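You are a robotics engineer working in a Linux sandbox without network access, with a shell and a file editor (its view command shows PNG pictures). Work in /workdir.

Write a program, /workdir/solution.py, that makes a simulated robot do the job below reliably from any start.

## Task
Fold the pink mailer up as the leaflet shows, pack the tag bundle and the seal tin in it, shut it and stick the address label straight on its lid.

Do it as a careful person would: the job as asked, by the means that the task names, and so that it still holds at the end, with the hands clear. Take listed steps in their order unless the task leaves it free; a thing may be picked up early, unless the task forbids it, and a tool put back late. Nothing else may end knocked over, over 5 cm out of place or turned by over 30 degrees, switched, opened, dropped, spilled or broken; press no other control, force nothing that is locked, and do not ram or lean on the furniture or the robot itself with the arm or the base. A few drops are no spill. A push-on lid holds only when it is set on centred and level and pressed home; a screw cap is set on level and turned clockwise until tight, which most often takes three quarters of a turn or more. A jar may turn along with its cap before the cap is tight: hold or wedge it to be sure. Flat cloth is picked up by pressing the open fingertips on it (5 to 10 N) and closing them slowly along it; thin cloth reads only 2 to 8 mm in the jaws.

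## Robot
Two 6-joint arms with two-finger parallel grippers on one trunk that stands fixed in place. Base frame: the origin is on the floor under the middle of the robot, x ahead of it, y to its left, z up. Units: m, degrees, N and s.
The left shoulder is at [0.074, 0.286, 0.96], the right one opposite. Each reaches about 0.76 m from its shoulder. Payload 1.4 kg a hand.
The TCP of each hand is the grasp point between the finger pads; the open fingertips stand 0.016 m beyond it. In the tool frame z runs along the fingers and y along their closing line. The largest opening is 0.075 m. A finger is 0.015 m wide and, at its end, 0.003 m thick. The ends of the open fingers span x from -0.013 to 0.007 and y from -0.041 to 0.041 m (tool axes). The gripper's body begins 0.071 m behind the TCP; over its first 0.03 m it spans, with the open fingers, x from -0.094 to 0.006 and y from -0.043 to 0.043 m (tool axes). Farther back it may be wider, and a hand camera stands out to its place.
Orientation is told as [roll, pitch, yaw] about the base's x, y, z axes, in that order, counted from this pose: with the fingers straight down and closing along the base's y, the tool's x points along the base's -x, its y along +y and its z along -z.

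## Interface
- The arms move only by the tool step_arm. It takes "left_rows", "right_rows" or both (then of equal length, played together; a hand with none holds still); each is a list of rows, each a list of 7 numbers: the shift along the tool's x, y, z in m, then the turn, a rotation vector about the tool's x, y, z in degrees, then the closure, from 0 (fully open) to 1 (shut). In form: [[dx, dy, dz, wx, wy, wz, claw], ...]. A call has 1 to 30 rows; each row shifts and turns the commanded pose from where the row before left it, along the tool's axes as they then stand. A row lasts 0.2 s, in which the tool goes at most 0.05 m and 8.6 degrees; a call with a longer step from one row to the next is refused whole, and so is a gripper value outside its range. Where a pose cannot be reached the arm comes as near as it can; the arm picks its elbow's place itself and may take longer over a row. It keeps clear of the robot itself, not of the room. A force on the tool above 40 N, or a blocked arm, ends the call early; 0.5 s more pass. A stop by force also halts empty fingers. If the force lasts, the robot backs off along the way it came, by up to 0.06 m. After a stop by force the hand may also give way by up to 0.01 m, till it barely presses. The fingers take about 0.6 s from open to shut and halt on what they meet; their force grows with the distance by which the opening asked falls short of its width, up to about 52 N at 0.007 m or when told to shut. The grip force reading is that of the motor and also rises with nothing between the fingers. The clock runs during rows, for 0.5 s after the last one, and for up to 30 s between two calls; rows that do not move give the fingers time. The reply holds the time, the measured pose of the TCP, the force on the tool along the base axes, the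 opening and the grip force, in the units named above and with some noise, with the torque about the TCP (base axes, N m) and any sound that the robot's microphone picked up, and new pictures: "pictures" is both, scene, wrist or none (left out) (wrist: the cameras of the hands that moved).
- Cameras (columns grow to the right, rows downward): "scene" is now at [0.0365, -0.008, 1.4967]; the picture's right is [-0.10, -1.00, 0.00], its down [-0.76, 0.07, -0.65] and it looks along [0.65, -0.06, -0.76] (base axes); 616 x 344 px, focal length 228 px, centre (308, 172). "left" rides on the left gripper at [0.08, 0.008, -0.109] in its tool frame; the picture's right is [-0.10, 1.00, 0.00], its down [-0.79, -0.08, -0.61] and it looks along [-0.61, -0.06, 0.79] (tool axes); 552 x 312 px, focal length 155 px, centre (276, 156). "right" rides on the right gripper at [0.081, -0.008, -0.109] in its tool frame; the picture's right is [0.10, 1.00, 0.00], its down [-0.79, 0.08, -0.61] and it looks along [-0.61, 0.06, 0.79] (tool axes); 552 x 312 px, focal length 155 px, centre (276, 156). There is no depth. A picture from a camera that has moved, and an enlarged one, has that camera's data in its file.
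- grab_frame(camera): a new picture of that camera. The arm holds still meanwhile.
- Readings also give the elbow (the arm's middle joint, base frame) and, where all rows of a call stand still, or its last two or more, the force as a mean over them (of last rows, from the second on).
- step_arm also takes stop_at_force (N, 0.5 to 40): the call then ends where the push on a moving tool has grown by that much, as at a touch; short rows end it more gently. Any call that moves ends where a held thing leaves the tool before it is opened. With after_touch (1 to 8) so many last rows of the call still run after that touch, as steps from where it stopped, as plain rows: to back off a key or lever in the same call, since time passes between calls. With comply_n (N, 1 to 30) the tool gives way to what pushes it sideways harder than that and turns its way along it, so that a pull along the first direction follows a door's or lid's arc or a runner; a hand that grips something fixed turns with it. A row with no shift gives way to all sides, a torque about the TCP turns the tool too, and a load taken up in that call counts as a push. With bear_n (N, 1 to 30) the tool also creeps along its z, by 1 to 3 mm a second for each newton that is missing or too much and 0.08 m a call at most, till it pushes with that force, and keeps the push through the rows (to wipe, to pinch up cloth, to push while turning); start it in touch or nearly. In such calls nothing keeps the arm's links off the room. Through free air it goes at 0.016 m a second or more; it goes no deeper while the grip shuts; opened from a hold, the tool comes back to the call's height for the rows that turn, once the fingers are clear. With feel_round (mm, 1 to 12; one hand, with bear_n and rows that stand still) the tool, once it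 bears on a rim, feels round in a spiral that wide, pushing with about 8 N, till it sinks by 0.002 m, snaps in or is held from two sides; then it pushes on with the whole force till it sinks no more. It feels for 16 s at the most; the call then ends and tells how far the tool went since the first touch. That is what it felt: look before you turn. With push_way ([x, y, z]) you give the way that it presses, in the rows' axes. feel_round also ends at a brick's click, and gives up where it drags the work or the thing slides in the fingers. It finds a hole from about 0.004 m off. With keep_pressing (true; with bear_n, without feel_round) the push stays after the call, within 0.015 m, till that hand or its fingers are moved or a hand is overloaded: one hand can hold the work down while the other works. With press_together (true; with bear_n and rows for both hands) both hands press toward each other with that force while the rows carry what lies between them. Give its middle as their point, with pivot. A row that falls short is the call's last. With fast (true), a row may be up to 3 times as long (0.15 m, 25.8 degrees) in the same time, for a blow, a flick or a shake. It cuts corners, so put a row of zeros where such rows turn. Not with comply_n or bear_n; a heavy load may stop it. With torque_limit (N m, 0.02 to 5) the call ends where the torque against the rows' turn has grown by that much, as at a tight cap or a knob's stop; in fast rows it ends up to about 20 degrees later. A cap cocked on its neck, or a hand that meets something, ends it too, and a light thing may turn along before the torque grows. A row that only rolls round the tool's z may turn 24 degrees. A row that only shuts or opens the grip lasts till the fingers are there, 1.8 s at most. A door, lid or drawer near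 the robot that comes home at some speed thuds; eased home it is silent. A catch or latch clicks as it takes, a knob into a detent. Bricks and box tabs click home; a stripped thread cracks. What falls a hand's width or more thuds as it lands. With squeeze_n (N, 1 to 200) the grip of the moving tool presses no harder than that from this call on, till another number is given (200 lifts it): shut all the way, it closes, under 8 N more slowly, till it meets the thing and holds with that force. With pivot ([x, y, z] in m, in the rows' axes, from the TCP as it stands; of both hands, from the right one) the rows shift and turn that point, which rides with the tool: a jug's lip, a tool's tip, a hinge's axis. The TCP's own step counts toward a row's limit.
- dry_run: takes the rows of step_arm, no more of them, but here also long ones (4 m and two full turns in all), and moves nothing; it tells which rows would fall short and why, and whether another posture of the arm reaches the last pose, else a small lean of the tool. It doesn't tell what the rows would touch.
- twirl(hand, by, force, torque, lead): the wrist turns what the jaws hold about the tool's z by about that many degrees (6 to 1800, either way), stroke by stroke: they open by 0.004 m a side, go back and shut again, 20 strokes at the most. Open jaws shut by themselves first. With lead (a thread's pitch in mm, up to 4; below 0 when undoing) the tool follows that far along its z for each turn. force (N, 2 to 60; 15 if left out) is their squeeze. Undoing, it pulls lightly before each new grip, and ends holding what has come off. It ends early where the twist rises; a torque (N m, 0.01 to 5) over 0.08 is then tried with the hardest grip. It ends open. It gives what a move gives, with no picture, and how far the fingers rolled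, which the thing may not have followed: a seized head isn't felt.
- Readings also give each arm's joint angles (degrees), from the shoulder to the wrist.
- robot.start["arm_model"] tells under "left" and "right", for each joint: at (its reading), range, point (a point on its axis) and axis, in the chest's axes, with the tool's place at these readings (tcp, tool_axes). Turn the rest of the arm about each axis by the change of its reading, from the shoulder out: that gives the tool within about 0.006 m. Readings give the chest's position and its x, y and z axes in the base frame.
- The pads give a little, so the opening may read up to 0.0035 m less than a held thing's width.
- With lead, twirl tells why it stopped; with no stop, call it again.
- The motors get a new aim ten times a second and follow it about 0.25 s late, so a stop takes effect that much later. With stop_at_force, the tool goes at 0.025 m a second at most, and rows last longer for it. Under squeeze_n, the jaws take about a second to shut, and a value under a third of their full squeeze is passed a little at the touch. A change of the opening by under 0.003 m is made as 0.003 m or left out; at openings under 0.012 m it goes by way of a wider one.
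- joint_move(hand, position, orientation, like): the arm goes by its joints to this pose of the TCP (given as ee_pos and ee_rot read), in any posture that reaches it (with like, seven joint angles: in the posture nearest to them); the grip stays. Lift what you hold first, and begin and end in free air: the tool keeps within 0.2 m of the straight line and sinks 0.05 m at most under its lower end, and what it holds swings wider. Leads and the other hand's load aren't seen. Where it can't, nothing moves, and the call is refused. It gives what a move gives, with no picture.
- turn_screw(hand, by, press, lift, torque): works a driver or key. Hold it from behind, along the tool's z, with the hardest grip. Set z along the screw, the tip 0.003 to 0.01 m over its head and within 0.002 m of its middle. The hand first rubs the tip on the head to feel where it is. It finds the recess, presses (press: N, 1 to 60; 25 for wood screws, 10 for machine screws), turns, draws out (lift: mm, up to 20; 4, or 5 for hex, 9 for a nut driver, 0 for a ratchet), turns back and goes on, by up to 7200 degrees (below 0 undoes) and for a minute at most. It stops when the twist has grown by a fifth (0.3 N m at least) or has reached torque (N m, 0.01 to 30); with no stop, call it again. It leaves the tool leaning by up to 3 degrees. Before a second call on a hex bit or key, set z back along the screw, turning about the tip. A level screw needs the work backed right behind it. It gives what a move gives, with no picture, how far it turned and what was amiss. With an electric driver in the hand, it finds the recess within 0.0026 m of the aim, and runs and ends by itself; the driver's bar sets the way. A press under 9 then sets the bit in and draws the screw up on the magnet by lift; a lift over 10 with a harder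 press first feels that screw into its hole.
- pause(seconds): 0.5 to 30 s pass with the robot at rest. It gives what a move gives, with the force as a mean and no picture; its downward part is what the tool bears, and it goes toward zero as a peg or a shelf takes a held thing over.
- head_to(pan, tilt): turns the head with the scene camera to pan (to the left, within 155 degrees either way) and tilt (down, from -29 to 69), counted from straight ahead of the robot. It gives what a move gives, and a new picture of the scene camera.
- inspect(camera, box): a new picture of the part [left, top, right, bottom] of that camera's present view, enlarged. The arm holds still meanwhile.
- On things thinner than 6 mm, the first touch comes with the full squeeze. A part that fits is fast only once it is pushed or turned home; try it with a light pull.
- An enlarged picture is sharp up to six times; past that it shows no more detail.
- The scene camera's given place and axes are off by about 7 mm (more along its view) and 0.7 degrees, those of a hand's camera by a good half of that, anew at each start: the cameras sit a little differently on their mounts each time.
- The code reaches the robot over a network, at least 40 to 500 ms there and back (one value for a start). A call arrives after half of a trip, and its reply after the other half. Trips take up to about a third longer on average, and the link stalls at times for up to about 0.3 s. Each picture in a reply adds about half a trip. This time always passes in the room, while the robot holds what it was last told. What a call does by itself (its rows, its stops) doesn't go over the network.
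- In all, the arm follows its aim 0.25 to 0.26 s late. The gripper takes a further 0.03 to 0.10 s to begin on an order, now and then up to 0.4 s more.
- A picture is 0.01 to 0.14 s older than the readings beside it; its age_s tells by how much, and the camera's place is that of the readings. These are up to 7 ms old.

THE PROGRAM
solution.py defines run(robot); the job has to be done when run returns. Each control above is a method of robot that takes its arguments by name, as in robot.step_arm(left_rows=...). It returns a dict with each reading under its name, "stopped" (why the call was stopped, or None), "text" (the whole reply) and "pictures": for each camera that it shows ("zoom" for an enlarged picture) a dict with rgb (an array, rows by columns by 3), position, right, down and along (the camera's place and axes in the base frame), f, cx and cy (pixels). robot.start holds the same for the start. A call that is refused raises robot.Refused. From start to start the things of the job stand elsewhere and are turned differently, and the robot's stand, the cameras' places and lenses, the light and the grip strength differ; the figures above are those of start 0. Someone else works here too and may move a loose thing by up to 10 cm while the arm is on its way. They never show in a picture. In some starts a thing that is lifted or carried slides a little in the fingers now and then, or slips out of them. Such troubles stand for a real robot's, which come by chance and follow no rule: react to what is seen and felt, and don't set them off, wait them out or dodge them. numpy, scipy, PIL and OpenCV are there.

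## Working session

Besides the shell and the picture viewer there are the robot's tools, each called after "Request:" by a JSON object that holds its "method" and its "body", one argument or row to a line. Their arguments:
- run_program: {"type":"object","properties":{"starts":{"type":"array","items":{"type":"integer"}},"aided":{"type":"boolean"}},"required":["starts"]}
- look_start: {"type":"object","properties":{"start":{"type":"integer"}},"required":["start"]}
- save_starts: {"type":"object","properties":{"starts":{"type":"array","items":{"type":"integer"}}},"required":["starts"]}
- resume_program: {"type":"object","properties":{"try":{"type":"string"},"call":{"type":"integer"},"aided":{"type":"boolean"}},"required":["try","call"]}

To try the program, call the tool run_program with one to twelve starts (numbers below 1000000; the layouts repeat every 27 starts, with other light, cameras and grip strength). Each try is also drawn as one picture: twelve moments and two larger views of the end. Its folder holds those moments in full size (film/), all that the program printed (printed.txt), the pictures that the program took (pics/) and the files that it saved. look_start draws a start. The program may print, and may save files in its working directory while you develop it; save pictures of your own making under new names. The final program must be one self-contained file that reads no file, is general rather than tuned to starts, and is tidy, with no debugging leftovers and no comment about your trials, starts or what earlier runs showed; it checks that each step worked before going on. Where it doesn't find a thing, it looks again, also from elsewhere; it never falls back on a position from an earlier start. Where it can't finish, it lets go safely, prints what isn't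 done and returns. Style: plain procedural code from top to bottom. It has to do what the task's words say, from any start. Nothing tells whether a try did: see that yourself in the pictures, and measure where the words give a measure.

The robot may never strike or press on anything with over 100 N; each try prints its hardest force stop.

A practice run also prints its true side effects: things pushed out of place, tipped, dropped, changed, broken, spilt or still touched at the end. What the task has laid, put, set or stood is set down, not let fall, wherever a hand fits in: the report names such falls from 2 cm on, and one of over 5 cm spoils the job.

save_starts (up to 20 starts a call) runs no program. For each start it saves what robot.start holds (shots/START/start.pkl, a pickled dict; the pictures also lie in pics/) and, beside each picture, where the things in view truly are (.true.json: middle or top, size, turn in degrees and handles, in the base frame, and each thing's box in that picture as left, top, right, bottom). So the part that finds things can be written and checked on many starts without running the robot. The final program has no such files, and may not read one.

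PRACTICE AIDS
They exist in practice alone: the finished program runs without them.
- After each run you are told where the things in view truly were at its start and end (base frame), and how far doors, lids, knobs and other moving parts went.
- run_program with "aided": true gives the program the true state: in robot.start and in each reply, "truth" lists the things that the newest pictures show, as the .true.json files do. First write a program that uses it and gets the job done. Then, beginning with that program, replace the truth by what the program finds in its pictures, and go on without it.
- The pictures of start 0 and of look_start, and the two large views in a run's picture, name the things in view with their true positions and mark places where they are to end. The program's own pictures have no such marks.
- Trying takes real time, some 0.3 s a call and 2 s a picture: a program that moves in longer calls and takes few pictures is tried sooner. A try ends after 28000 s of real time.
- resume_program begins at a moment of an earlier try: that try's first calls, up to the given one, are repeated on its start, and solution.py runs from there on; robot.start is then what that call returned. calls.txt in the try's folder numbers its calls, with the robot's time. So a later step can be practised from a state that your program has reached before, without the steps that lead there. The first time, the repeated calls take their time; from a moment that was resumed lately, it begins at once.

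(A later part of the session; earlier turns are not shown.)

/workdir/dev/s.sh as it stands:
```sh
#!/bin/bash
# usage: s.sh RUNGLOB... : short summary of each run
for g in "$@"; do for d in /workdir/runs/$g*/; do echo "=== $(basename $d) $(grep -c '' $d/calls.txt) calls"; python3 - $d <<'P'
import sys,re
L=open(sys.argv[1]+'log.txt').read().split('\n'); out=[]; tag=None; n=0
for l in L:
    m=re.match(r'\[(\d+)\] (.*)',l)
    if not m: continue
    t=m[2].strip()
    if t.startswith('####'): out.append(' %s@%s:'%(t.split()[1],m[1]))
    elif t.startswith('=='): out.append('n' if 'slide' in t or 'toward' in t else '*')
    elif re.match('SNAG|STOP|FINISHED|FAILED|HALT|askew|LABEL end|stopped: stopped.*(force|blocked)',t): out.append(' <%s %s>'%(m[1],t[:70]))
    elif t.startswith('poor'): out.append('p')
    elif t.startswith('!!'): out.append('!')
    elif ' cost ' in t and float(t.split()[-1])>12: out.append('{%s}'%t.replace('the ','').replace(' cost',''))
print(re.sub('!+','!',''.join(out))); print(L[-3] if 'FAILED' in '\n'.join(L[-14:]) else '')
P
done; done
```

Request:
{"method": "run_program", "body": {
  "starts": [2,4,7,11,12,13,15,17],
  "aided": true
}}

```text
start 2: the program ran to its end; ended at 1314 s after 590 calls; force stops 0; side effects: none; picture: runs/092_start2/film.png
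truly, at the start (base frame, m): pink mailer middle [0.4, 0.095, 0.751], turned -115.0 degrees; tag bundle middle [0.546, -0.283, 0.768], turned 75.0 degrees; pink mailer inside top [0.404, 0.093, 0.752], turned -115.0 degrees; seal tin middle [0.621, -0.303, 0.767], turned 75.0 degrees; address label middle [0.459, -0.259, 0.834], turned 75.0 degrees; pink mailer right front ear middle [0.279, 0.033, 0.751], turned to -0.0 degrees (shut 90.0, open 0.0); pink mailer front wall middle [0.324, 0.131, 0.751], turned to 0.0 degrees (shut 90.0, open 0.0); pink mailer right outer wall middle [0.351, -0.009, 0.751], turned to -0.0 degrees (shut 90.0, open 0.0); pink mailer right wall top middle [0.337, -0.037, 0.751], turned to -0.0 degrees (shut 90.0, open 0.0); pink mailer right inner wall middle [0.324, -0.065, 0.751], turned to 0.0 degrees (shut 90.0, open 0.0); pink mailer right back ear middle [0.429, -0.038, 0.751], turned to 0.0 degrees (shut 90.0, open 0.0); pink mailer left front ear middle [0.372, 0.228, 0.751], turned to -0.0 degrees (shut 90.0, open 0.0); pink mailer back wall middle [0.477, 0.058, 0.751], turned to -0.0 degrees (shut 90.0, open 0.0); pink mailer left outer wall middle [0.45, 0.199, 0.751], turned to -0.0 degrees (shut 90.0, open 0.0); pink mailer left wall top middle [0.463, 0.227, 0.751], turned to 0.0 degrees (shut 90.0, open 0.0); pink mailer right lid wing middle [0.512, -0.068, 0.751], turned to 0.0 degrees (shut 90.0, open 0.0)
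truly, at the end (base frame, m): pink mailer middle [0.413, 0.15, 0.751], turned -87.0 degrees; tag bundle middle [0.546, -0.283, 0.768], turned 75.0 degrees; pink mailer inside top [0.417, 0.15, 0.752], turned -87.0 degrees; seal tin middle [0.621, -0.303, 0.767], turned 75.0 degrees; address label middle [0.459, -0.259, 0.834], turned 75.0 degrees; pink mailer left wall top middle [0.406, 0.273, 0.798], turned to 31.0 degrees (shut 90.0, open 0.0); pink mailer left lid wing middle [0.464, 0.252, 0.865], turned to 12.5 degrees (shut 90.0, open 0.0); pink mailer left inner wall middle [0.407, 0.247, 0.812], turned to 74.2 degrees (shut 90.0, open 0.0); pink mailer left front ear middle [0.355, 0.233, 0.788], turned to 83.7 degrees (shut 90.0, open 0.0); label feeder middle [0.42, -0.248, 0.796], turned 75.0 degrees; pink mailer left outer wall middle [0.407, 0.254, 0.774], turned to 50.8 degrees (shut 90.0, open 0.0); pink mailer left back ear middle [0.443, 0.236, 0.781], turned to 88.8 degrees (shut 90.0, open 0.0); pink mailer tuck flap middle [0.473, 0.153, 0.944], turned to 0.2 degrees (shut 90.0, open 0.0); swap goods board middle [0.503, -0.271, 0.754], turned 75.0 degrees; pink mailer lid middle [0.475, 0.153, 0.864], turned to 7.4 degrees (shut 90.0, open 0.0); pink mailer front wall middle [0.34, 0.146, 0.774], turned to 53.0 degrees (shut 90.0, open 0.0)
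truly, parts that move: pink mailer right front ear turns from 90 (shut) to 0 (open) degrees: -0 at the start, -0 to 146.9 on the way, 85.7 at the end; pink mailer front wall turns from 90 (shut) to 0 (open) degrees: 0 at the start, -7.2 to 91.2 on the way, 53 at the end; pink mailer right outer wall turns from 90 (shut) to 0 (open) degrees: -0 at the start, -0.1 to 1 on the way, 0.4 at the end; pink mailer right wall top turns from 90 (shut) to 0 (open) degrees: -0 at the start, -0.2 to 0.1 on the way, -0 at the end; pink mailer right inner wall turns from 90 (shut) to 0 (open) degrees: 0 at the start, 0 to 0.3 on the way, 0.2 at the end; pink mailer right back ear turns from 90 (shut) to 0 (open) degrees: 0 at the start, -13.7 to 148 on the way, 86 at the end; pink mailer left front ear turns from 90 (shut) to 0 (open) degrees: -0 at the start, -0 to 142 on the way, 83.7 at the end; pink mailer back wall turns from 90 (shut) to 0 (open) degrees: -0 at the start, -1.3 to 147.1 on the way, 83.5 at the end

start 4: the program ran to its end; ended at 1335 s after 571 calls; force stops 1, the hardest at 46 N; side effects: none; picture: runs/092_start4/film.png
truly, at the start (base frame, m): pink mailer middle [0.462, 0.206, 0.751], turned -123.0 degrees; tag bundle middle [0.636, -0.149, 0.768], turned 81.0 degrees; pink mailer inside top [0.465, 0.203, 0.752], turned -123.0 degrees; seal tin middle [0.712, -0.161, 0.767], turned 81.0 degrees; address label middle [0.546, -0.135, 0.834], turned 81.0 degrees; pink mailer right front ear middle [0.333, 0.16, 0.751], turned to -0.0 degrees (shut 90.0, open 0.0); pink mailer right wall top middle [0.382, 0.083, 0.751], turned to -0.0 degrees (shut 90.0, open 0.0); pink mailer right outer wall middle [0.399, 0.109, 0.751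], turned to -0.0 degrees (shut 90.0, open 0.0); pink mailer right inner wall middle [0.365, 0.057, 0.751], turned to -0.0 degrees (shut 90.0, open 0.0); pink mailer front wall middle [0.391, 0.252, 0.751], turned to 0.0 degrees (shut 90.0, open 0.0); pink mailer right back ear middle [0.473, 0.07, 0.751], turned to 0.0 degrees (shut 90.0, open 0.0); pink mailer back wall middle [0.533, 0.159, 0.751], turned to -0.0 degrees (shut 90.0, open 0.0); pink mailer left front ear middle [0.451, 0.342, 0.751], turned to -0.0 degrees (shut 90.0, open 0.0); pink mailer left outer wall middle [0.524, 0.302, 0.751], turned to -0.0 degrees (shut 90.0, open 0.0); pink mailer right lid wing middle [0.551, 0.03, 0.751], turned to 0.0 degrees (shut 90.0, open 0.0); pink mailer lid middle [0.603, 0.114, 0.751], turned to 0.0 degrees (shut 90.0, open 0.0)
truly, at the end (base frame, m): pink mailer middle [0.482, 0.13, 0.751], turned -102.0 degrees; tag bundle middle [0.636, -0.149, 0.768], turned 81.0 degrees; pink mailer inside top [0.486, 0.129, 0.752], turned -102.0 degrees; seal tin middle [0.712, -0.161, 0.767], turned 81.0 degrees; address label middle [0.546, -0.135, 0.834], turned 81.0 degrees; pink mailer left front ear middle [0.469, 0.218, 0.778], turned to 89.5 degrees (shut 90.0, open 0.0); pink mailer left wall top middle [0.499, 0.212, 0.809], turned to 87.4 degrees (shut 90.0, open 0.0); pink mailer left lid wing middle [0.547, 0.218, 0.864], turned to 2.8 degrees (shut 90.0, open 0.0); pink mailer left outer wall middle [0.499, 0.214, 0.78], turned to 89.5 degrees (shut 90.0, open 0.0); pink mailer left inner wall middle [0.498, 0.209, 0.781], turned to 91.9 degrees (shut 90.0, open 0.0); pink mailer tuck flap middle [0.513, 0.124, 0.942], turned to -0.5 degrees (shut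 90.0, open 0.0); pink mailer front wall middle [0.427, 0.142, 0.78], turned to 91.3 degrees (shut 90.0, open 0.0); pink mailer left back ear middle [0.53, 0.205, 0.779], turned to 89.5 degrees (shut 90.0, open 0.0)
truly, parts that move: pink mailer right front ear turns from 90 (shut) to 0 (open) degrees: -0 at the start, -0 to 146.3 on the way, 86.1 at the end; pink mailer right wall top turns from 90 (shut) to 0 (open) degrees: -0 at the start, -0.2 to 101.4 on the way, 41.9 at the end; pink mailer right outer wall turns from 90 (shut) to 0 (open) degrees: -0 at the start, -0.2 to 19.5 on the way, 4 at the end; pink mailer right inner wall turns from 90 (shut) to 0 (open) degrees: -0 at the start, -0 to 12.3 on the way, 0.1 at the end; pink mailer front wall turns from 90 (shut) to 0 (open) degrees: 0 at the start, -7.8 to 91.8 on the way, 91.3 at the end; pink mailer right back ear turns from 90 (shut) to 0 (open) degrees: 0 at the start, -10.2 to 145.2 on the way, 73.1 at the end; pink mailer back wall turns from 90 (shut) to 0 (open) degrees: -0 at the start, -1.7 to 106.4 on the way, 87.7 at the end; pink mailer left front ear turns from 90 (shut) to 0 (open) degrees: -0 at the start, -0 to 151.1 on the way, 89.5 at the end
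While trying to fold the left back ear, found no room to prop the back wall.
While trying to close the left side, the arms were stopped: stopped in row 4 (left hand): the force on the tool passed its limit at 46 N (the readings are from after the stop); the commanded pose is now the measured one.
While trying to close the right side, the left jaws are empty.
While trying to close the right side, the left jaws are empty.
While trying to close the right side, the left jaws are empty.

start 7: the program ran to its end; ended at 836 s after 381 calls; force stops 0; side effects: none; picture: runs/092_start7/film.png
truly, at the start (base frame, m): pink mailer middle [0.415, 0.256, 0.751], turned -106.0 degrees; tag bundle middle [0.506, -0.145, 0.768], turned -171.0 degrees; pink mailer inside top [0.419, 0.255, 0.752], turned -106.0 degrees; seal tin middle [0.495, -0.069, 0.767], turned -171.0 degrees; address label middle [0.52, -0.235, 0.834], turned -171.0 degrees; pink mailer right front ear middle [0.305, 0.176, 0.751], turned to -0.0 degrees (shut 90.0, open 0.0); pink mailer right outer wall middle [0.383, 0.145, 0.751], turned to -0.0 degrees (shut 90.0, open 0.0); pink mailer front wall middle [0.334, 0.28, 0.751], turned to -0.0 degrees (shut 90.0, open 0.0); pink mailer right wall top middle [0.374, 0.115, 0.751], turned to 0.0 degrees (shut 90.0, open 0.0); pink mailer right inner wall middle [0.365, 0.086, 0.751], turned to 0.0 degrees (shut 90.0, open 0.0); pink mailer right back ear middle [0.465, 0.129, 0.751], turned to 0.0 degrees (shut 90.0, open 0.0); pink mailer back wall middle [0.497, 0.232, 0.751], turned to -0.0 degrees (shut 90.0, open 0.0); pink mailer left front ear middle [0.366, 0.383, 0.751], turned to -0.0 degrees (shut 90.0, open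 0.0); pink mailer left outer wall middle [0.448, 0.366, 0.751], turned to -0.0 degrees (shut 90.0, open 0.0); pink mailer left wall top middle [0.457, 0.396, 0.751], turned to 0.0 degrees (shut 90.0, open 0.0); pink mailer right lid wing middle [0.551, 0.112, 0.751], turned to 0.0 degrees (shut 90.0, open 0.0)
truly, at the end (base frame, m): pink mailer middle [0.407, 0.211, 0.751], turned -88.0 degrees; tag bundle middle [0.507, -0.145, 0.768], turned -171.0 degrees; pink mailer inside top [0.411, 0.211, 0.752], turned -88.0 degrees; seal tin middle [0.496, -0.069, 0.767], turned -171.0 degrees; address label middle [0.52, -0.235, 0.834], turned -171.0 degrees; pink mailer left front ear middle [0.328, 0.316, 0.771], turned to 0.3 degrees (shut 90.0, open 0.0); pink mailer left inner wall middle [0.4, 0.388, 0.751], turned to 0.0 degrees (shut 90.0, open 0.0); pink mailer left wall top middle [0.402, 0.357, 0.751], turned to 0.1 degrees (shut 90.0, open 0.0); pink mailer left outer wall middle [0.403, 0.325, 0.751], turned to 0.0 degrees (shut 90.0, open 0.0); pink mailer left back ear middle [0.483, 0.322, 0.763], turned to -1.2 degrees (shut 90.0, open 0.0); pink mailer front wall middle [0.331, 0.208, 0.772], turned to 46.5 degrees (shut 90.0, open 0.0); pink mailer left lid wing middle [0.553, 0.315, 0.815], turned to 13.7 degrees (shut 90.0, open 0.0); label feeder middle [0.526, -0.275, 0.796], turned -171.0 degrees; pink mailer back wall middle [0.489, 0.214, 0.765], turned to 27.9 degrees (shut 90.0, open 0.0); pink mailer lid middle [0.559, 0.216, 0.81], turned to 7.8 degrees (shut 90.0, open 0.0); pink mailer right front ear middle [0.337, 0.1, 0.771], turned to 1.0 degrees (shut 90.0, open 0.0)
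truly, parts that move: pink mailer right front ear turns from 90 (shut) to 0 (open) degrees: -0 at the start, -0 to 2.4 on the way, 1 at the end; pink mailer right outer wall turns from 90 (shut) to 0 (open) degrees: -0 at the start, -0.5 to 0.9 on the way, 0 at the end; pink mailer front wall turns from 90 (shut) to 0 (open) degrees: -0 at the start, -7.3 to 85 on the way, 46.5 at the end; pink mailer right wall top turns from 90 (shut) to 0 (open) degrees: 0 at the start, -0.2 to 0 on the way, -0.1 at the end; pink mailer right inner wall turns from 90 (shut) to 0 (open) degrees: 0 at the start, -0.1 to 0.4 on the way, 0.1 at the end; pink mailer right back ear turns from 90 (shut) to 0 (open) degrees: 0 at the start, -7.8 to 144.4 on the way, 84.3 at the end; pink mailer back wall turns from 90 (shut) to 0 (open) degrees: -0 at the start, -2.2 to 144.2 on the way, 27.9 at the end; pink mailer left front ear turns from 90 (shut) to 0 (open) degrees: -0 at the start, -0 to 0.3 on the way, 0.3 at the end

start 11: the program ran to its end; ended at 1457 s after 750 calls; force stops 0; side effects: none; picture: runs/092_start11/film.png
truly, at the start (base frame, m): pink mailer middle [0.455, 0.035, 0.751], turned -88.0 degrees; tag bundle middle [0.707, -0.144, 0.769], turned -179.0 degrees; pink mailer inside top [0.459, 0.035, 0.752], turned -88.0 degrees; seal tin middle [0.706, -0.067, 0.769], turned -179.0 degrees; pink mailer front wall middle [0.37, 0.032, 0.751], turned to -0.0 degrees (shut 90.0, open 0.0); pink mailer right front ear middle [0.374, -0.076, 0.751], turned to -0.0 degrees (shut 90.0, open 0.0); pink mailer left front ear middle [0.368, 0.14, 0.751], turned to -0.0 degrees (shut 90.0, open 0.0); pink mailer right inner wall middle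 [0.459, -0.142, 0.751], turned to 0.0 degrees (shut 90.0, open 0.0); pink mailer right wall top middle [0.459, -0.112, 0.751], turned to 0.0 degrees (shut 90.0, open 0.0); pink mailer right outer wall middle [0.458, -0.08, 0.751], turned to 0.0 degrees (shut 90.0, open 0.0); pink mailer left outer wall middle [0.451, 0.15, 0.751], turned to -0.0 degrees (shut 90.0, open 0.0); pink mailer left wall top middle [0.451, 0.181, 0.751], turned to 0.0 degrees (shut 90.0, open 0.0); pink mailer left inner wall middle [0.45, 0.212, 0.751], turned to 0.0 degrees (shut 90.0, open 0.0); pink mailer right back ear middle [0.541, -0.071, 0.751], turned to 0.0 degrees (shut 90.0, open 0.0); pink mailer back wall middle [0.54, 0.037, 0.751], turned to 0.0 degrees (shut 90.0, open 0.0); pink mailer left back ear middle [0.535, 0.145, 0.751], turned to -0.0 degrees (shut 90.0, open 0.0)
truly, at the end (base frame, m): pink mailer middle [0.437, 0.044, 0.751], turned -91.0 degrees; tag bundle middle [0.696, -0.147, 0.769], turned -176.0 degrees; pink mailer inside top [0.441, 0.044, 0.752], turned -91.0 degrees; seal tin middle [0.69, -0.071, 0.769], turned -176.0 degrees; address label middle [0.703, -0.238, 0.835], turned -176.0 degrees; pink mailer left inner wall middle [0.441, 0.221, 0.751], turned to 0.0 degrees (shut 90.0, open 0.0); pink mailer left wall top middle [0.44, 0.19, 0.751], turned to 0.0 degrees (shut 90.0, open 0.0); pink mailer left front ear middle [0.356, 0.153, 0.751], turned to 0.1 degrees (shut 90.0, open 0.0); pink mailer left outer wall middle [0.439, 0.159, 0.751], turned to 0.2 degrees (shut 90.0, open 0.0)
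truly, parts that move: pink mailer front wall turns from 90 (shut) to 0 (open) degrees: -0 at the start, -0 to -0 on the way, -0 at the end; pink mailer right front ear turns from 90 (shut) to 0 (open) degrees: -0 at the start, -0 to -0 on the way, -0 at the end; pink mailer left front ear turns from 90 (shut) to 0 (open) degrees: -0 at the start, -0 to 0.1 on the way, 0.1 at the end; pink mailer right inner wall turns from 90 (shut) to 0 (open) degrees: 0 at the start, 0 to 0.2 on the way, 0 at the end; pink mailer right wall top turns from 90 (shut) to 0 (open) degrees: 0 at the start, 0 to 0.1 on the way, 0 at the end; pink mailer right outer wall turns from 90 (shut) to 0 (open) degrees: 0 at the start, -0.3 to 0.7 on the way, 0.7 at the end; pink mailer left outer wall turns from 90 (shut) to 0 (open) degrees: -0 at the start, -0 to 0.4 on the way, 0.2 at the end; pink mailer left wall top turns from 90 (shut) to 0 (open) degrees: 0 at the start, -0.1 to 0 on the way, 0 at the end
While trying to lift the lid, could not slide the blank to the desk's edge.
While trying to lift the lid, could not slide the blank to the desk's edge.
While trying to lift the lid, could not slide the blank to the desk's edge.
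While trying to lift the lid, could not slide the blank to the desk's edge.

start 12: the program ran to its end; ended at 424 s after 205 calls; force stops 0; side effects: none; picture: runs/092_start12/film.png
truly, at the start (base frame, m): pink mailer middle [0.377, 0.214, 0.751], turned -128.0 degrees; tag bundle middle [0.427, -0.334, 0.768], turned 19.0 degrees; pink mailer inside top [0.38, 0.212, 0.752], turned -128.0 degrees; seal tin middle [0.451, -0.407, 0.767], turned 19.0 degrees; address label middle [0.398, -0.248, 0.834], turned 19.0 degrees; label feeder middle [0.385, -0.21, 0.796], turned 19.0 degrees; swap goods board middle [0.413, -0.291, 0.754], turned 19.0 degrees; pink mailer right inner wall middle [0.268, 0.074, 0.751], turned to -0.0 degrees (shut 90.0, open 0.0); pink mailer right wall top middle [0.287, 0.098, 0.751], turned to -0.0 degrees (shut 90.0, open 0.0); pink mailer right outer wall middle [0.306, 0.123, 0.751], turned to -0.0 degrees (shut 90.0, open 0.0); pink mailer right back ear middle [0.377, 0.078, 0.751], turned to 0.0 degrees (shut 90.0, open 0.0); pink mailer right front ear middle [0.245, 0.18, 0.751], turned to -0.0 degrees (shut 90.0, open 0.0); pink mailer right lid wing middle [0.451, 0.032, 0.751], turned to 0.0 degrees (shut 90.0, open 0.0); pink mailer back wall middle [0.444, 0.162, 0.751], turned to -0.0 degrees (shut 90.0, open 0.0); pink mailer front wall middle [0.31, 0.266, 0.751], turned to 0.0 degrees (shut 90.0, open 0.0); pink mailer lid middle [0.51, 0.111, 0.751], turned to 0.0 degrees (shut 90.0, open 0.0)
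truly, at the end (base frame, m): pink mailer middle [0.407, 0.137, 0.751], turned -78.0 degrees; tag bundle middle [0.427, -0.334, 0.768], turned 19.0 degrees; pink mailer inside top [0.411, 0.138, 0.752], turned -78.0 degrees; seal tin middle [0.451, -0.407, 0.767], turned 19.0 degrees; address label middle [0.398, -0.248, 0.834], turned 19.0 degrees; pink mailer left lid wing middle [0.425, 0.242, 0.863], turned to 8.4 degrees (shut 90.0, open 0.0); pink mailer left inner wall middle [0.371, 0.311, 0.751], turned to -0.0 degrees (shut 90.0, open 0.0); pink mailer left wall top middle [0.377, 0.281, 0.751], turned to -0.0 degrees (shut 90.0, open 0.0); swap goods board middle [0.413, -0.291, 0.754], turned 19.0 degrees; pink mailer left front ear middle [0.309, 0.227, 0.768], turned to -0.0 degrees (shut 90.0, open 0.0); label feeder middle [0.385, -0.21, 0.796], turned 19.0 degrees; pink mailer left outer wall middle [0.384, 0.25, 0.751], turned to 0.0 degrees (shut 90.0, open 0.0); pink mailer left back ear middle [0.44, 0.255, 0.778], turned to -1.1 degrees (shut 90.0, open 0.0); pink mailer tuck flap middle [0.418, 0.14, 0.934], turned to 26.1 degrees (shut 90.0, open 0.0); pink mailer lid middle [0.448, 0.146, 0.862], turned to 15.4 degrees (shut 90.0, open 0.0); desk top right drawer middle [0.462, -0.512, 0.636], slid to 0.0 (shut 0.0, open 0.33)
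truly, parts that move: pink mailer right inner wall turns from 90 (shut) to 0 (open) degrees: -0 at the start, -0 to 0.3 on the way, 0.1 at the end; pink mailer right wall top turns from 90 (shut) to 0 (open) degrees: -0 at the start, -0.3 to 0.4 on the way, -0.1 at the end; pink mailer right outer wall turns from 90 (shut) to 0 (open) degrees: -0 at the start, -0.1 to 1 on the way, 0 at the end; pink mailer right back ear turns from 90 (shut) to 0 (open) degrees: 0 at the start, -13.1 to 0 on the way, -1.1 at the end; pink mailer right front ear turns from 90 (shut) to 0 (open) degrees: -0 at the start, -0 to 1.3 on the way, 1.2 at the end; pink mailer right lid wing turns from 90 (shut) to 0 (open) degrees: 0 at the start, 0 to 0 on the way, 0 at the end; pink mailer back wall turns from 90 (shut) to 0 (open) degrees: -0 at the start, -0.8 to 107.6 on the way, 89.5 at the end; pink mailer front wall turns from 90 (shut) to 0 (open) degrees: 0 at the start, -6.9 to 87.8 on the way, 37.8 at the end
While trying to fold the right back ear, found no room to prop the back wall.
While trying to fold the right back ear, found no room to prop the back wall.
While trying to fold the right back ear, found no room to prop the back wall.
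While trying to fold the right back ear, found no room to prop the back wall.

start 13: the program ran to its end; ended at 1374 s after 551 calls; force stops 1, the hardest at 44 N; side effects: none; picture: runs/092_start13/film.png
truly, at the start (base frame, m): pink mailer middle [0.398, 0.198, 0.751], turned -128.0 degrees; tag bundle middle [0.602, -0.255, 0.768], turned 5.0 degrees; pink mailer inside top [0.401, 0.195, 0.752], turned -128.0 degrees; seal tin middle [0.609, -0.332, 0.767], turned 5.0 degrees; address label middle [0.594, -0.165, 0.834], turned 5.0 degrees; pink mailer right inner wall middle [0.288, 0.058, 0.751], turned to 0.0 degrees (shut 90.0, open 0.0); pink mailer right wall top middle [0.307, 0.083, 0.751], turned to -0.0 degrees (shut 90.0, open 0.0); pink mailer right outer wall middle [0.327, 0.107, 0.751], turned to -0.0 degrees (shut 90.0, open 0.0); pink mailer right front ear middle [0.265, 0.164, 0.751], turned to -0.0 degrees (shut 90.0, open 0.0); pink mailer right back ear middle [0.397, 0.061, 0.751], turned to 0.0 degrees (shut 90.0, open 0.0); pink mailer front wall middle [0.331, 0.25, 0.751], turned to 0.0 degrees (shut 90.0, open 0.0); pink mailer back wall middle [0.465, 0.145, 0.751], turned to -0.0 degrees (shut 90.0, open 0.0); pink mailer right lid wing middle [0.471, 0.015, 0.751], turned to 0.0 degrees (shut 90.0, open 0.0); pink mailer lid middle [0.53, 0.094, 0.751], turned to -0.0 degrees (shut 90.0, open 0.0); pink mailer left front ear middle [0.399, 0.334, 0.751], turned to -0.0 degrees (shut 90.0, open 0.0); pink mailer left outer wall middle [0.469, 0.288, 0.751], turned to -0.0 degrees (shut 90.0, open 0.0)
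truly, at the end (base frame, m): pink mailer middle [0.408, 0.144, 0.751], turned -90.0 degrees; tag bundle middle [0.602, -0.255, 0.768], turned 5.0 degrees; pink mailer inside top [0.412, 0.144, 0.752], turned -90.0 degrees; seal tin middle [0.609, -0.332, 0.767], turned 5.0 degrees; address label middle [0.594, -0.165, 0.834], turned 5.0 degrees; pink mailer left wall top middle [0.409, 0.266, 0.799], turned to 30.0 degrees (shut 90.0, open 0.0); pink mailer left lid wing middle [0.459, 0.242, 0.864], turned to 16.8 degrees (shut 90.0, open 0.0); pink mailer left inner wall middle [0.408, 0.24, 0.813], turned to 74.7 degrees (shut 90.0, open 0.0); pink mailer left front ear middle [0.355, 0.229, 0.788], turned to 87.4 degrees (shut 90.0, open 0.0); pink mailer left outer wall middle [0.408, 0.248, 0.774], turned to 51.9 degrees (shut 90.0, open 0.0); pink mailer left back ear middle [0.443, 0.228, 0.781], turned to 88.5 degrees (shut 90.0, open 0.0); pink mailer tuck flap middle [0.456, 0.144, 0.943], turned to 0.2 degrees (shut 90.0, open 0.0); pink mailer lid middle [0.464, 0.144, 0.863], turned to 12.6 degrees (shut 90.0, open 0.0); pink mailer front wall middle [0.334, 0.145, 0.774], turned to 52.7 degrees (shut 90.0, open 0.0); pink mailer back wall middle [0.467, 0.144, 0.78], turned to 83.5 degrees (shut 90.0, open 0.0)
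truly, parts that move: pink mailer right inner wall turns from 90 (shut) to 0 (open) degrees: 0 at the start, 0 to 0.5 on the way, 0.1 at the end; pink mailer right wall top turns from 90 (shut) to 0 (open) degrees: -0 at the start, -0.1 to 0.6 on the way, -0 at the end; pink mailer right outer wall turns from 90 (shut) to 0 (open) degrees: -0 at the start, -0 to 1.4 on the way, 0.2 at the end; pink mailer right front ear turns from 90 (shut) to 0 (open) degrees: -0 at the start, -0 to 150.4 on the way, 88.4 at the end; pink mailer right back ear turns from 90 (shut) to 0 (open) degrees: 0 at the start, -11.9 to 141.9 on the way, 82.3 at the end; pink mailer front wall turns from 90 (shut) to 0 (open) degrees: 0 at the start, -7.5 to 90.9 on the way, 52.7 at the end; pink mailer back wall turns from 90 (shut) to 0 (open) degrees: -0 at the start, -1.3 to 146.3 on the way, 83.5 at the end; pink mailer right lid wing turns from 90 (shut) to 0 (open) degrees: 0 at the start, 0 to 0 on the way, 0 at the end
While trying to close the left side, the arms were stopped: stopped in row 5 (left hand): the force on the tool passed its limit at 44 N (the readings are from after the stop); the commanded pose is now the measured one.

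start 15: the program ran to its end; ended at 1176 s after 572 calls; force stops 0; side effects: none; picture: runs/092_start15/film.png
truly, at the start (base frame, m): pink mailer middle [0.342, 0.173, 0.751], turned -91.0 degrees; tag bundle middle [0.515, -0.269, 0.768], turned 47.0 degrees; pink mailer inside top [0.346, 0.173, 0.752], turned -91.0 degrees; seal tin middle [0.571, -0.322, 0.767], turned 47.0 degrees; address label middle [0.448, -0.208, 0.834], turned 47.0 degrees; pink mailer right front ear middle [0.256, 0.067, 0.751], turned to -0.0 degrees (shut 90.0, open 0.0); pink mailer right outer wall middle [0.34, 0.058, 0.751], turned to 0.0 degrees (shut 90.0, open 0.0); pink mailer front wall middle [0.257, 0.175, 0.751], turned to -0.0 degrees (shut 90.0, open 0.0); pink mailer right wall top middle [0.339, 0.027, 0.751], turned to 0.0 degrees (shut 90.0, open 0.0); pink mailer right inner wall middle [0.338, -0.004, 0.751], turned to 0.0 degrees (shut 90.0, open 0.0); pink mailer right back ear middle [0.423, 0.063, 0.751], turned to 0.0 degrees (shut 90.0, open 0.0); pink mailer back wall middle [0.427, 0.171, 0.751], turned to -0.0 degrees (shut 90.0, open 0.0); pink mailer left front ear middle [0.261, 0.283, 0.751], turned to -0.0 degrees (shut 90.0, open 0.0); pink mailer left outer wall middle [0.344, 0.288, 0.751], turned to -0.0 degrees (shut 90.0, open 0.0); pink mailer right lid wing middle [0.511, 0.07, 0.751], turned to 0.0 degrees (shut 90.0, open 0.0); pink mailer left wall top middle [0.345, 0.319, 0.751], turned to 0.0 degrees (shut 90.0, open 0.0)
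truly, at the end (base frame, m): pink mailer middle [0.409, 0.177, 0.751], turned -90.0 degrees; tag bundle middle [0.515, -0.269, 0.768], turned 47.0 degrees; pink mailer inside top [0.413, 0.177, 0.752], turned -90.0 degrees; seal tin middle [0.571, -0.322, 0.767], turned 47.0 degrees; address label middle [0.448, -0.208, 0.834], turned 47.0 degrees; pink mailer left wall top middle [0.408, 0.299, 0.799], turned to 33.3 degrees (shut 90.0, open 0.0); pink mailer left lid wing middle [0.466, 0.276, 0.865], turned to 8.5 degrees (shut 90.0, open 0.0); pink mailer left inner wall middle [0.409, 0.273, 0.812], turned to 73.0 degrees (shut 90.0, open 0.0); pink mailer left front ear middle [0.356, 0.262, 0.788], turned to 86.5 degrees (shut 90.0, open 0.0); pink mailer left outer wall middle [0.409, 0.281, 0.774], turned to 51.2 degrees (shut 90.0, open 0.0); pink mailer left back ear middle [0.442, 0.261, 0.78], turned to 88.9 degrees (shut 90.0, open 0.0); pink mailer tuck flap middle [0.471, 0.177, 0.944], turned to 0.2 degrees (shut 90.0, open 0.0); pink mailer lid middle [0.47, 0.177, 0.864], turned to 4.2 degrees (shut 90.0, open 0.0); pink mailer front wall middle [0.336, 0.177, 0.774], turned to 53.3 degrees (shut 90.0, open 0.0); label feeder middle [0.419, -0.18, 0.796], turned 47.0 degrees; pink mailer back wall middle [0.467, 0.177, 0.78], turned to 85.4 degrees (shut 90.0, open 0.0)
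truly, parts that move: pink mailer right front ear turns from 90 (shut) to 0 (open) degrees: -0 at the start, -0 to 147.7 on the way, 85.9 at the end; pink mailer right outer wall turns from 90 (shut) to 0 (open) degrees: 0 at the start, -0.1 to 1 on the way, 0.3 at the end; pink mailer front wall turns from 90 (shut) to 0 (open) degrees: -0 at the start, -7.8 to 90.8 on the way, 53.3 at the end; pink mailer right wall top turns from 90 (shut) to 0 (open) degrees: 0 at the start, -0.2 to 0.8 on the way, -0.1 at the end; pink mailer right inner wall turns from 90 (shut) to 0 (open) degrees: 0 at the start, 0 to 0.7 on the way, 0.2 at the end; pink mailer right back ear turns from 90 (shut) to 0 (open) degrees: 0 at the start, -19.7 to 147.5 on the way, 85.5 at the end; pink mailer back wall turns from 90 (shut) to 0 (open) degrees: -0 at the start, -1.2 to 112.8 on the way, 85.4 at the end; pink mailer left front ear turns from 90 (shut) to 0 (open) degrees: -0 at the start, -0 to 147.7 on the way, 86.5 at the end

start 17: the program ran to its end; ended at 1237 s after 570 calls; force stops 1, the hardest at 40 N; side effects: none; picture: runs/092_start17/film.png
truly, at the start (base frame, m): pink mailer middle [0.377, 0.166, 0.751], turned -164.0 degrees; tag bundle middle [0.535, -0.347, 0.768], turned -12.0 degrees; pink mailer inside top [0.378, 0.162, 0.752], turned -164.0 degrees; seal tin middle [0.519, -0.422, 0.767], turned -12.0 degrees; address label middle [0.554, -0.258, 0.834], turned -12.0 degrees; pink mailer right back ear middle [0.295, 0.057, 0.751], turned to 0.0 degrees (shut 90.0, open 0.0); pink mailer right outer wall middle [0.266, 0.135, 0.751], turned to -0.0 degrees (shut 90.0, open 0.0); pink mailer right wall top middle [0.236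, 0.127, 0.751], turned to -0.0 degrees (shut 90.0, open 0.0); pink mailer right inner wall middle [0.206, 0.118, 0.751], turned to -0.0 degrees (shut 90.0, open 0.0); pink mailer right lid wing middle [0.327, -0.025, 0.751], turned to 0.0 degrees (shut 90.0, open 0.0); pink mailer back wall middle [0.4, 0.084, 0.751], turned to -0.0 degrees (shut 90.0, open 0.0); pink mailer right front ear middle [0.25, 0.217, 0.751], turned to -0.0 degrees (shut 90.0, open 0.0); pink mailer lid middle [0.422, 0.003, 0.751], turned to 0.0 degrees (shut 90.0, open 0.0); pink mailer front wall middle [0.354, 0.247, 0.751], turned to 0.0 degrees (shut 90.0, open 0.0); pink mailer tuck flap middle [0.444, -0.074, 0.751], turned to -0.0 degrees (shut 90.0, open 0.0); pink mailer left back ear middle [0.503, 0.115, 0.751], turned to 0.0 degrees (shut 90.0, open 0.0)
truly, at the end (base frame, m): pink mailer middle [0.42, 0.145, 0.751], turned -90.0 degrees; tag bundle middle [0.535, -0.347, 0.768], turned -12.0 degrees; pink mailer inside top [0.424, 0.145, 0.752], turned -90.0 degrees; seal tin middle [0.519, -0.422, 0.767], turned -12.0 degrees; address label middle [0.554, -0.258, 0.834], turned -12.0 degrees; pink mailer left wall top middle [0.419, 0.268, 0.798], turned to 31.0 degrees (shut 90.0, open 0.0); pink mailer left inner wall middle [0.42, 0.242, 0.812], turned to 75.6 degrees (shut 90.0, open 0.0); pink mailer left lid wing middle [0.483, 0.245, 0.865], turned to -1.8 degrees (shut 90.0, open 0.0); pink mailer left front ear middle [0.367, 0.229, 0.788], turned to 88.0 degrees (shut 90.0, open 0.0); pink mailer left outer wall middle [0.419, 0.249, 0.774], turned to 50.9 degrees (shut 90.0, open 0.0); pink mailer left back ear middle [0.454, 0.229, 0.781], turned to 88.9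 degrees (shut 90.0, open 0.0); pink mailer tuck flap middle [0.482, 0.145, 0.944], turned to 0.1 degrees (shut 90.0, open 0.0); pink mailer lid middle [0.482, 0.145, 0.864], turned to 7.0 degrees (shut 90.0, open 0.0); pink mailer front wall middle [0.347, 0.145, 0.774], turned to 53.1 degrees (shut 90.0, open 0.0); swap goods board middle [0.544, -0.303, 0.754], turned -12.0 degrees; desk top right drawer middle [0.462, -0.512, 0.636], slid to 0.0 (shut 0.0, open 0.33)
truly, parts that move: pink mailer right back ear turns from 90 (shut) to 0 (open) degrees: 0 at the start, -10.9 to 152.1 on the way, 86.5 at the end; pink mailer right outer wall turns from 90 (shut) to 0 (open) degrees: -0 at the start, -0 to 5.1 on the way, 0.2 at the end; pink mailer right wall top turns from 90 (shut) to 0 (open) degrees: -0 at the start, -0.2 to 5.4 on the way, -0.1 at the end; pink mailer right inner wall turns from 90 (shut) to 0 (open) degrees: -0 at the start, -0 to 5.3 on the way, 0.1 at the end; pink mailer right lid wing turns from 90 (shut) to 0 (open) degrees: 0 at the start, 0 to 0 on the way, 0 at the end; pink mailer back wall turns from 90 (shut) to 0 (open) degrees: -0 at the start, -1 to 145.8 on the way, 83.4 at the end; pink mailer right front ear turns from 90 (shut) to 0 (open) degrees: -0 at the start, -0 to 145.9 on the way, 85 at the end; pink mailer lid turns from 90 (shut) to 0 (open) degrees: 0 at the start, -0.3 to 21.1 on the way, 7 at the end
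While trying to close the left side, the arms were stopped: stopped in row 3 (left hand): the force on the tool passed its limit at 40 N (the readings are from after the stop); the commanded pose is now the measured one.
```

```bash
cd /workdir; dev/s.sh 092 | cut -c1-800
```

```text
=== 092_start11 750 calls
 ready@0: back@75:*nnnnnnnnnnnnnn <242 SNAG could not slide the blank to the desk's edge>*nnnnnnnnnnnnnn <411 SNAG could not slide the blank to the desk's edge>*nnnnnnnnnnnnnn <580 SNAG could not slide the blank to the desk's edge>*nnnnnnnnnnnnnn <748 SNAG could not slide the blank to the desk's edge> <749 FAILED                ^^^^^^^^^^^^^^^^^^^^^^^^^^^^^^^^^^^^^>
RuntimeError: could not lift the lid
=== 092_start12 205 calls
 ready@0: back@76:*nnn half@148:* front@163:* over@182:* bright@200:*{prop back wall 30.5} <200 SNAG found no room to prop the back wall>*{prop back wall 30.1} <201 SNAG found no room to prop the back wall>*{prop back wall 30.0} <202 SNAG found no room to prop the back wall>*{prop back wall 30.2} <203 SNAG found no room to prop the back wall> <204 FAILED     ^^^^^^^^^^^^^^^^^^^^^^^^^^^^^^^^^^^^^>
RuntimeError: could not fold the right back ear
=== 092_start13 551 calls
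 ready@0: back@76:*nnn half@147:* front@163:* over@182:* bright@198:*{prop back wall 19.4} bleft@218:* fright@238:* fleft@256:* sleft@276:*{hold mailer 21.5} <312 stopped: stopped in row 5 (left hand): the force on the tool passed it> <312 STOP []> <312 SNAG the arms were stopped: stopped in row 5 (left hand): the force on>*{hold mailer 20.5}p*{hold mailer 20.5}*{hold mailer 19.9} <550 FAILED         ^^^^^^^^^^^^^^^^^^^^^^^^^^^^^^^^^^^^^>
RuntimeError: could not close the left side
=== 092_start15 572 calls
 ready@0: back@76:*nn half@135:* front@152:* over@171:* bright@189:*{prop back wall 15.9} bleft@207:* fright@227:* fleft@245:* sleft@265:*{hold mailer 18.2}*{hold mailer 18.8}*{hold mailer 18.1}*{hold mailer 17.0} <571 FAILED         ^^^^^^^^^^^^^^^^^^^^^^^^^^^^^^^^^^^^^>
RuntimeError: could not close the left side
=== 092_start17 570 calls
 ready@0: back@75:*nnnnn{pinch wing 17.2}{tilt blank 25.5}!{pinch wing 17.2}! half@173:*{bend back wall over 36.4}! front@190:* over@209:*{bend back wall over 15.3} bright@227:*{prop back wall 14.9} bleft@246:* fright@265:* fleft@283:* sleft@303:*{hold mailer 17.5} <342 stopped: stopped in row 3 (left hand): the force on the tool passed it> <342 STOP []> <342 SNAG the arms were stopped: stopped in row 3 (left hand): the force on>*{hold mailer 18.1}*{hold mailer 17.3}*{hold mailer 17.2} <569 FAILED         ^^^^^^^^^^^^^^^^^^^^^^^^^^^^^^^^^^^^^>
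RuntimeError: could not close the left side
=== 092_start2 590 calls
 ready@0: back@75:*nnnn half@156:*! front@172:* over@191:* bright@210:*{prop back wall 12.7} bleft@228:* fright@248:* fleft@266:* sleft@286:*{hold mailer 19.2}*{hold mailer 20.2}pp*{hold mailer 13.8}*{hold mailer 19.0} <589 FAILED         ^^^^^^^^^^^^^^^^^^^^^^^^^^^^^^^^^^^^^>
RuntimeError: could not close the left side
=== 092_start4 571 calls
 ready@0: back@76:*nnnp half@147:* front@165:* over@185:* bright@203:* bleft@223:*{prop back wall 39.8} <223 SNAG found no room to prop the back wall>* fright@245:** fleft@273:*{hold front wall 17.7} sleft@293:*{hold mailer 19.9}p <333 stopped: stopped in row 4 (left hand): the force on the tool passed it> <333 STOP []> <333 SNAG the arms were stopped: stopped in row 4 (left hand): the force on>*{hold mailer 18.2}pp*{hold mailer 15.4}pp sright@455:*{hold mailer 31.4}ppp*{hold mailer 25.0} <541 SNAG the left jaws are empty>p*{hold mailer 18.7} <552 SNAG the left jaws are empty>p*{hold mailer 18.7} <563 SNAG the left jaws are empty>p <570 FAILED        ^^^^^^^^^^^^^^^^^^^^^^^^^^^^^^^^^^^^^>
RuntimeError: could not close the right side
=== 092_start7 381 calls
 ready@0:n back@157:*n half@204:* front@222:* over@241:*p**! bright@287:* bleft@303:**** <380 FAILED      ^^^^^^^^^^^^^^^^^^^^^^^^^^^^^^^^^^^^^>
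RuntimeError: could not fold the left back ear
```

```bash
cd /workdir; ls; ls src dev; wc src/*; cat dev/f.sh dev/s.sh
```

```text
dev
pics
runs
shots
solution.py
src
start0
dev:
acts.py
acts_old.py
acts_old2.py
b.py
bench.py
build.py
cal1.py
cal2.py
cal3.py
core.py
devtools.py
e1.py
e10.py
e11.py
e12.py
e13.py
e14.py
e15.py
e16.py
e17.py
e18.py
e19.py
e2.py
e20.py
e21.py
e22.py
e23.py
e24.py
e25.py
e26.py
e27.py
e28.py
e29.py
e3.py
e30.py
e31.py
e32.py
e33.py
e34.py
e35.py
e36.py
e37.py
e38.py
e39.py
e4.py
e40.py
e41.py
e42.py
e43.py
e44.py
e45.py
e46.py
e47.py
e48.py
e49.py
e5.py
e6.py
e7.py
e8.py
e9.py
ears.py
ed.py
f.sh
hooks.py
lab0.py
lib0.py
lid.py
mont.py
o.py
off.py
plan.py
plan_old.py
s.sh
sides.py
topdown.py
v.sh
vis.py
vis0.py
x0.py

src:
a_base.py
b_arm.py
c_box.py
d_see.py
e_plan.py
f_cal.py
g_room.py
h_acts.py
i_fold.py
j_pack.py
k_shut.py
l_label.py
m_run.py
    37    202   1852 src/a_base.py
   136    579   9123 src/b_arm.py
    82    286   4744 src/c_box.py
   118    531   9726 src/d_see.py
    87    406   6434 src/e_plan.py
    53    210   4140 src/f_cal.py
   111    527   9361 src/g_room.py
   188    901  13997 src/h_acts.py
   292   1546  24746 src/i_fold.py
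   116    612   9286 src/j_pack.py
    64    355   5454 src/k_shut.py
    78    500   7186 src/l_label.py
     8     45    426 src/m_run.py
  1370   6700 106475 total
#!/bin/bash
# usage: f.sh RUN START from to
cut -c1-${C:-130} /workdir/runs/$1_start$2/log.txt | grep -v '^  \+[~^F]\|sight\|held thing' | awk -F'[][]' -v a=$3 -v b=$4 '$2>=a && $2<=b' | grep -v 'push the mailer\|== slide\|nudge' | sed 's/^\[\([0-9]*\)\] */\1 /'
#!/bin/bash
# usage: s.sh RUNGLOB... : short summary of each run
for g in "$@"; do for d in /workdir/runs/$g*/; do echo "=== $(basename $d) $(grep -c '' $d/calls.txt) calls"; python3 - $d <<'P'
import sys,re
L=open(sys.argv[1]+'log.txt').read().split('\n'); out=[]; tag=None; n=0
for l in L:
    m=re.match(r'\[(\d+)\] (.*)',l)
    if not m: continue
    t=m[2].strip()
    if t.startswith('####'): out.append(' %s@%s:'%(t.split()[1],m[1]))
    elif t.startswith('=='): out.append('n' if 'slide' in t or 'toward' in t else '*')
    elif re.match('SNAG|STOP|FINISHED|FAILED|HALT|askew|LABEL end|stopped: stopped.*(force|blocked)',t): out.append(' <%s %s>'%(m[1],t[:70]))
    elif t.startswith('poor'): out.append('p')
    elif t.startswith('!!'): out.append('!')
    elif ' cost ' in t and float(t.split()[-1])>12: out.append('{%s}'%t.replace('the ','').replace(' cost',''))
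print(re.sub('!+','!',''.join(out))); print(L[-3] if 'FAILED' in '\n'.join(L[-14:]) else '')
P
done; done
```

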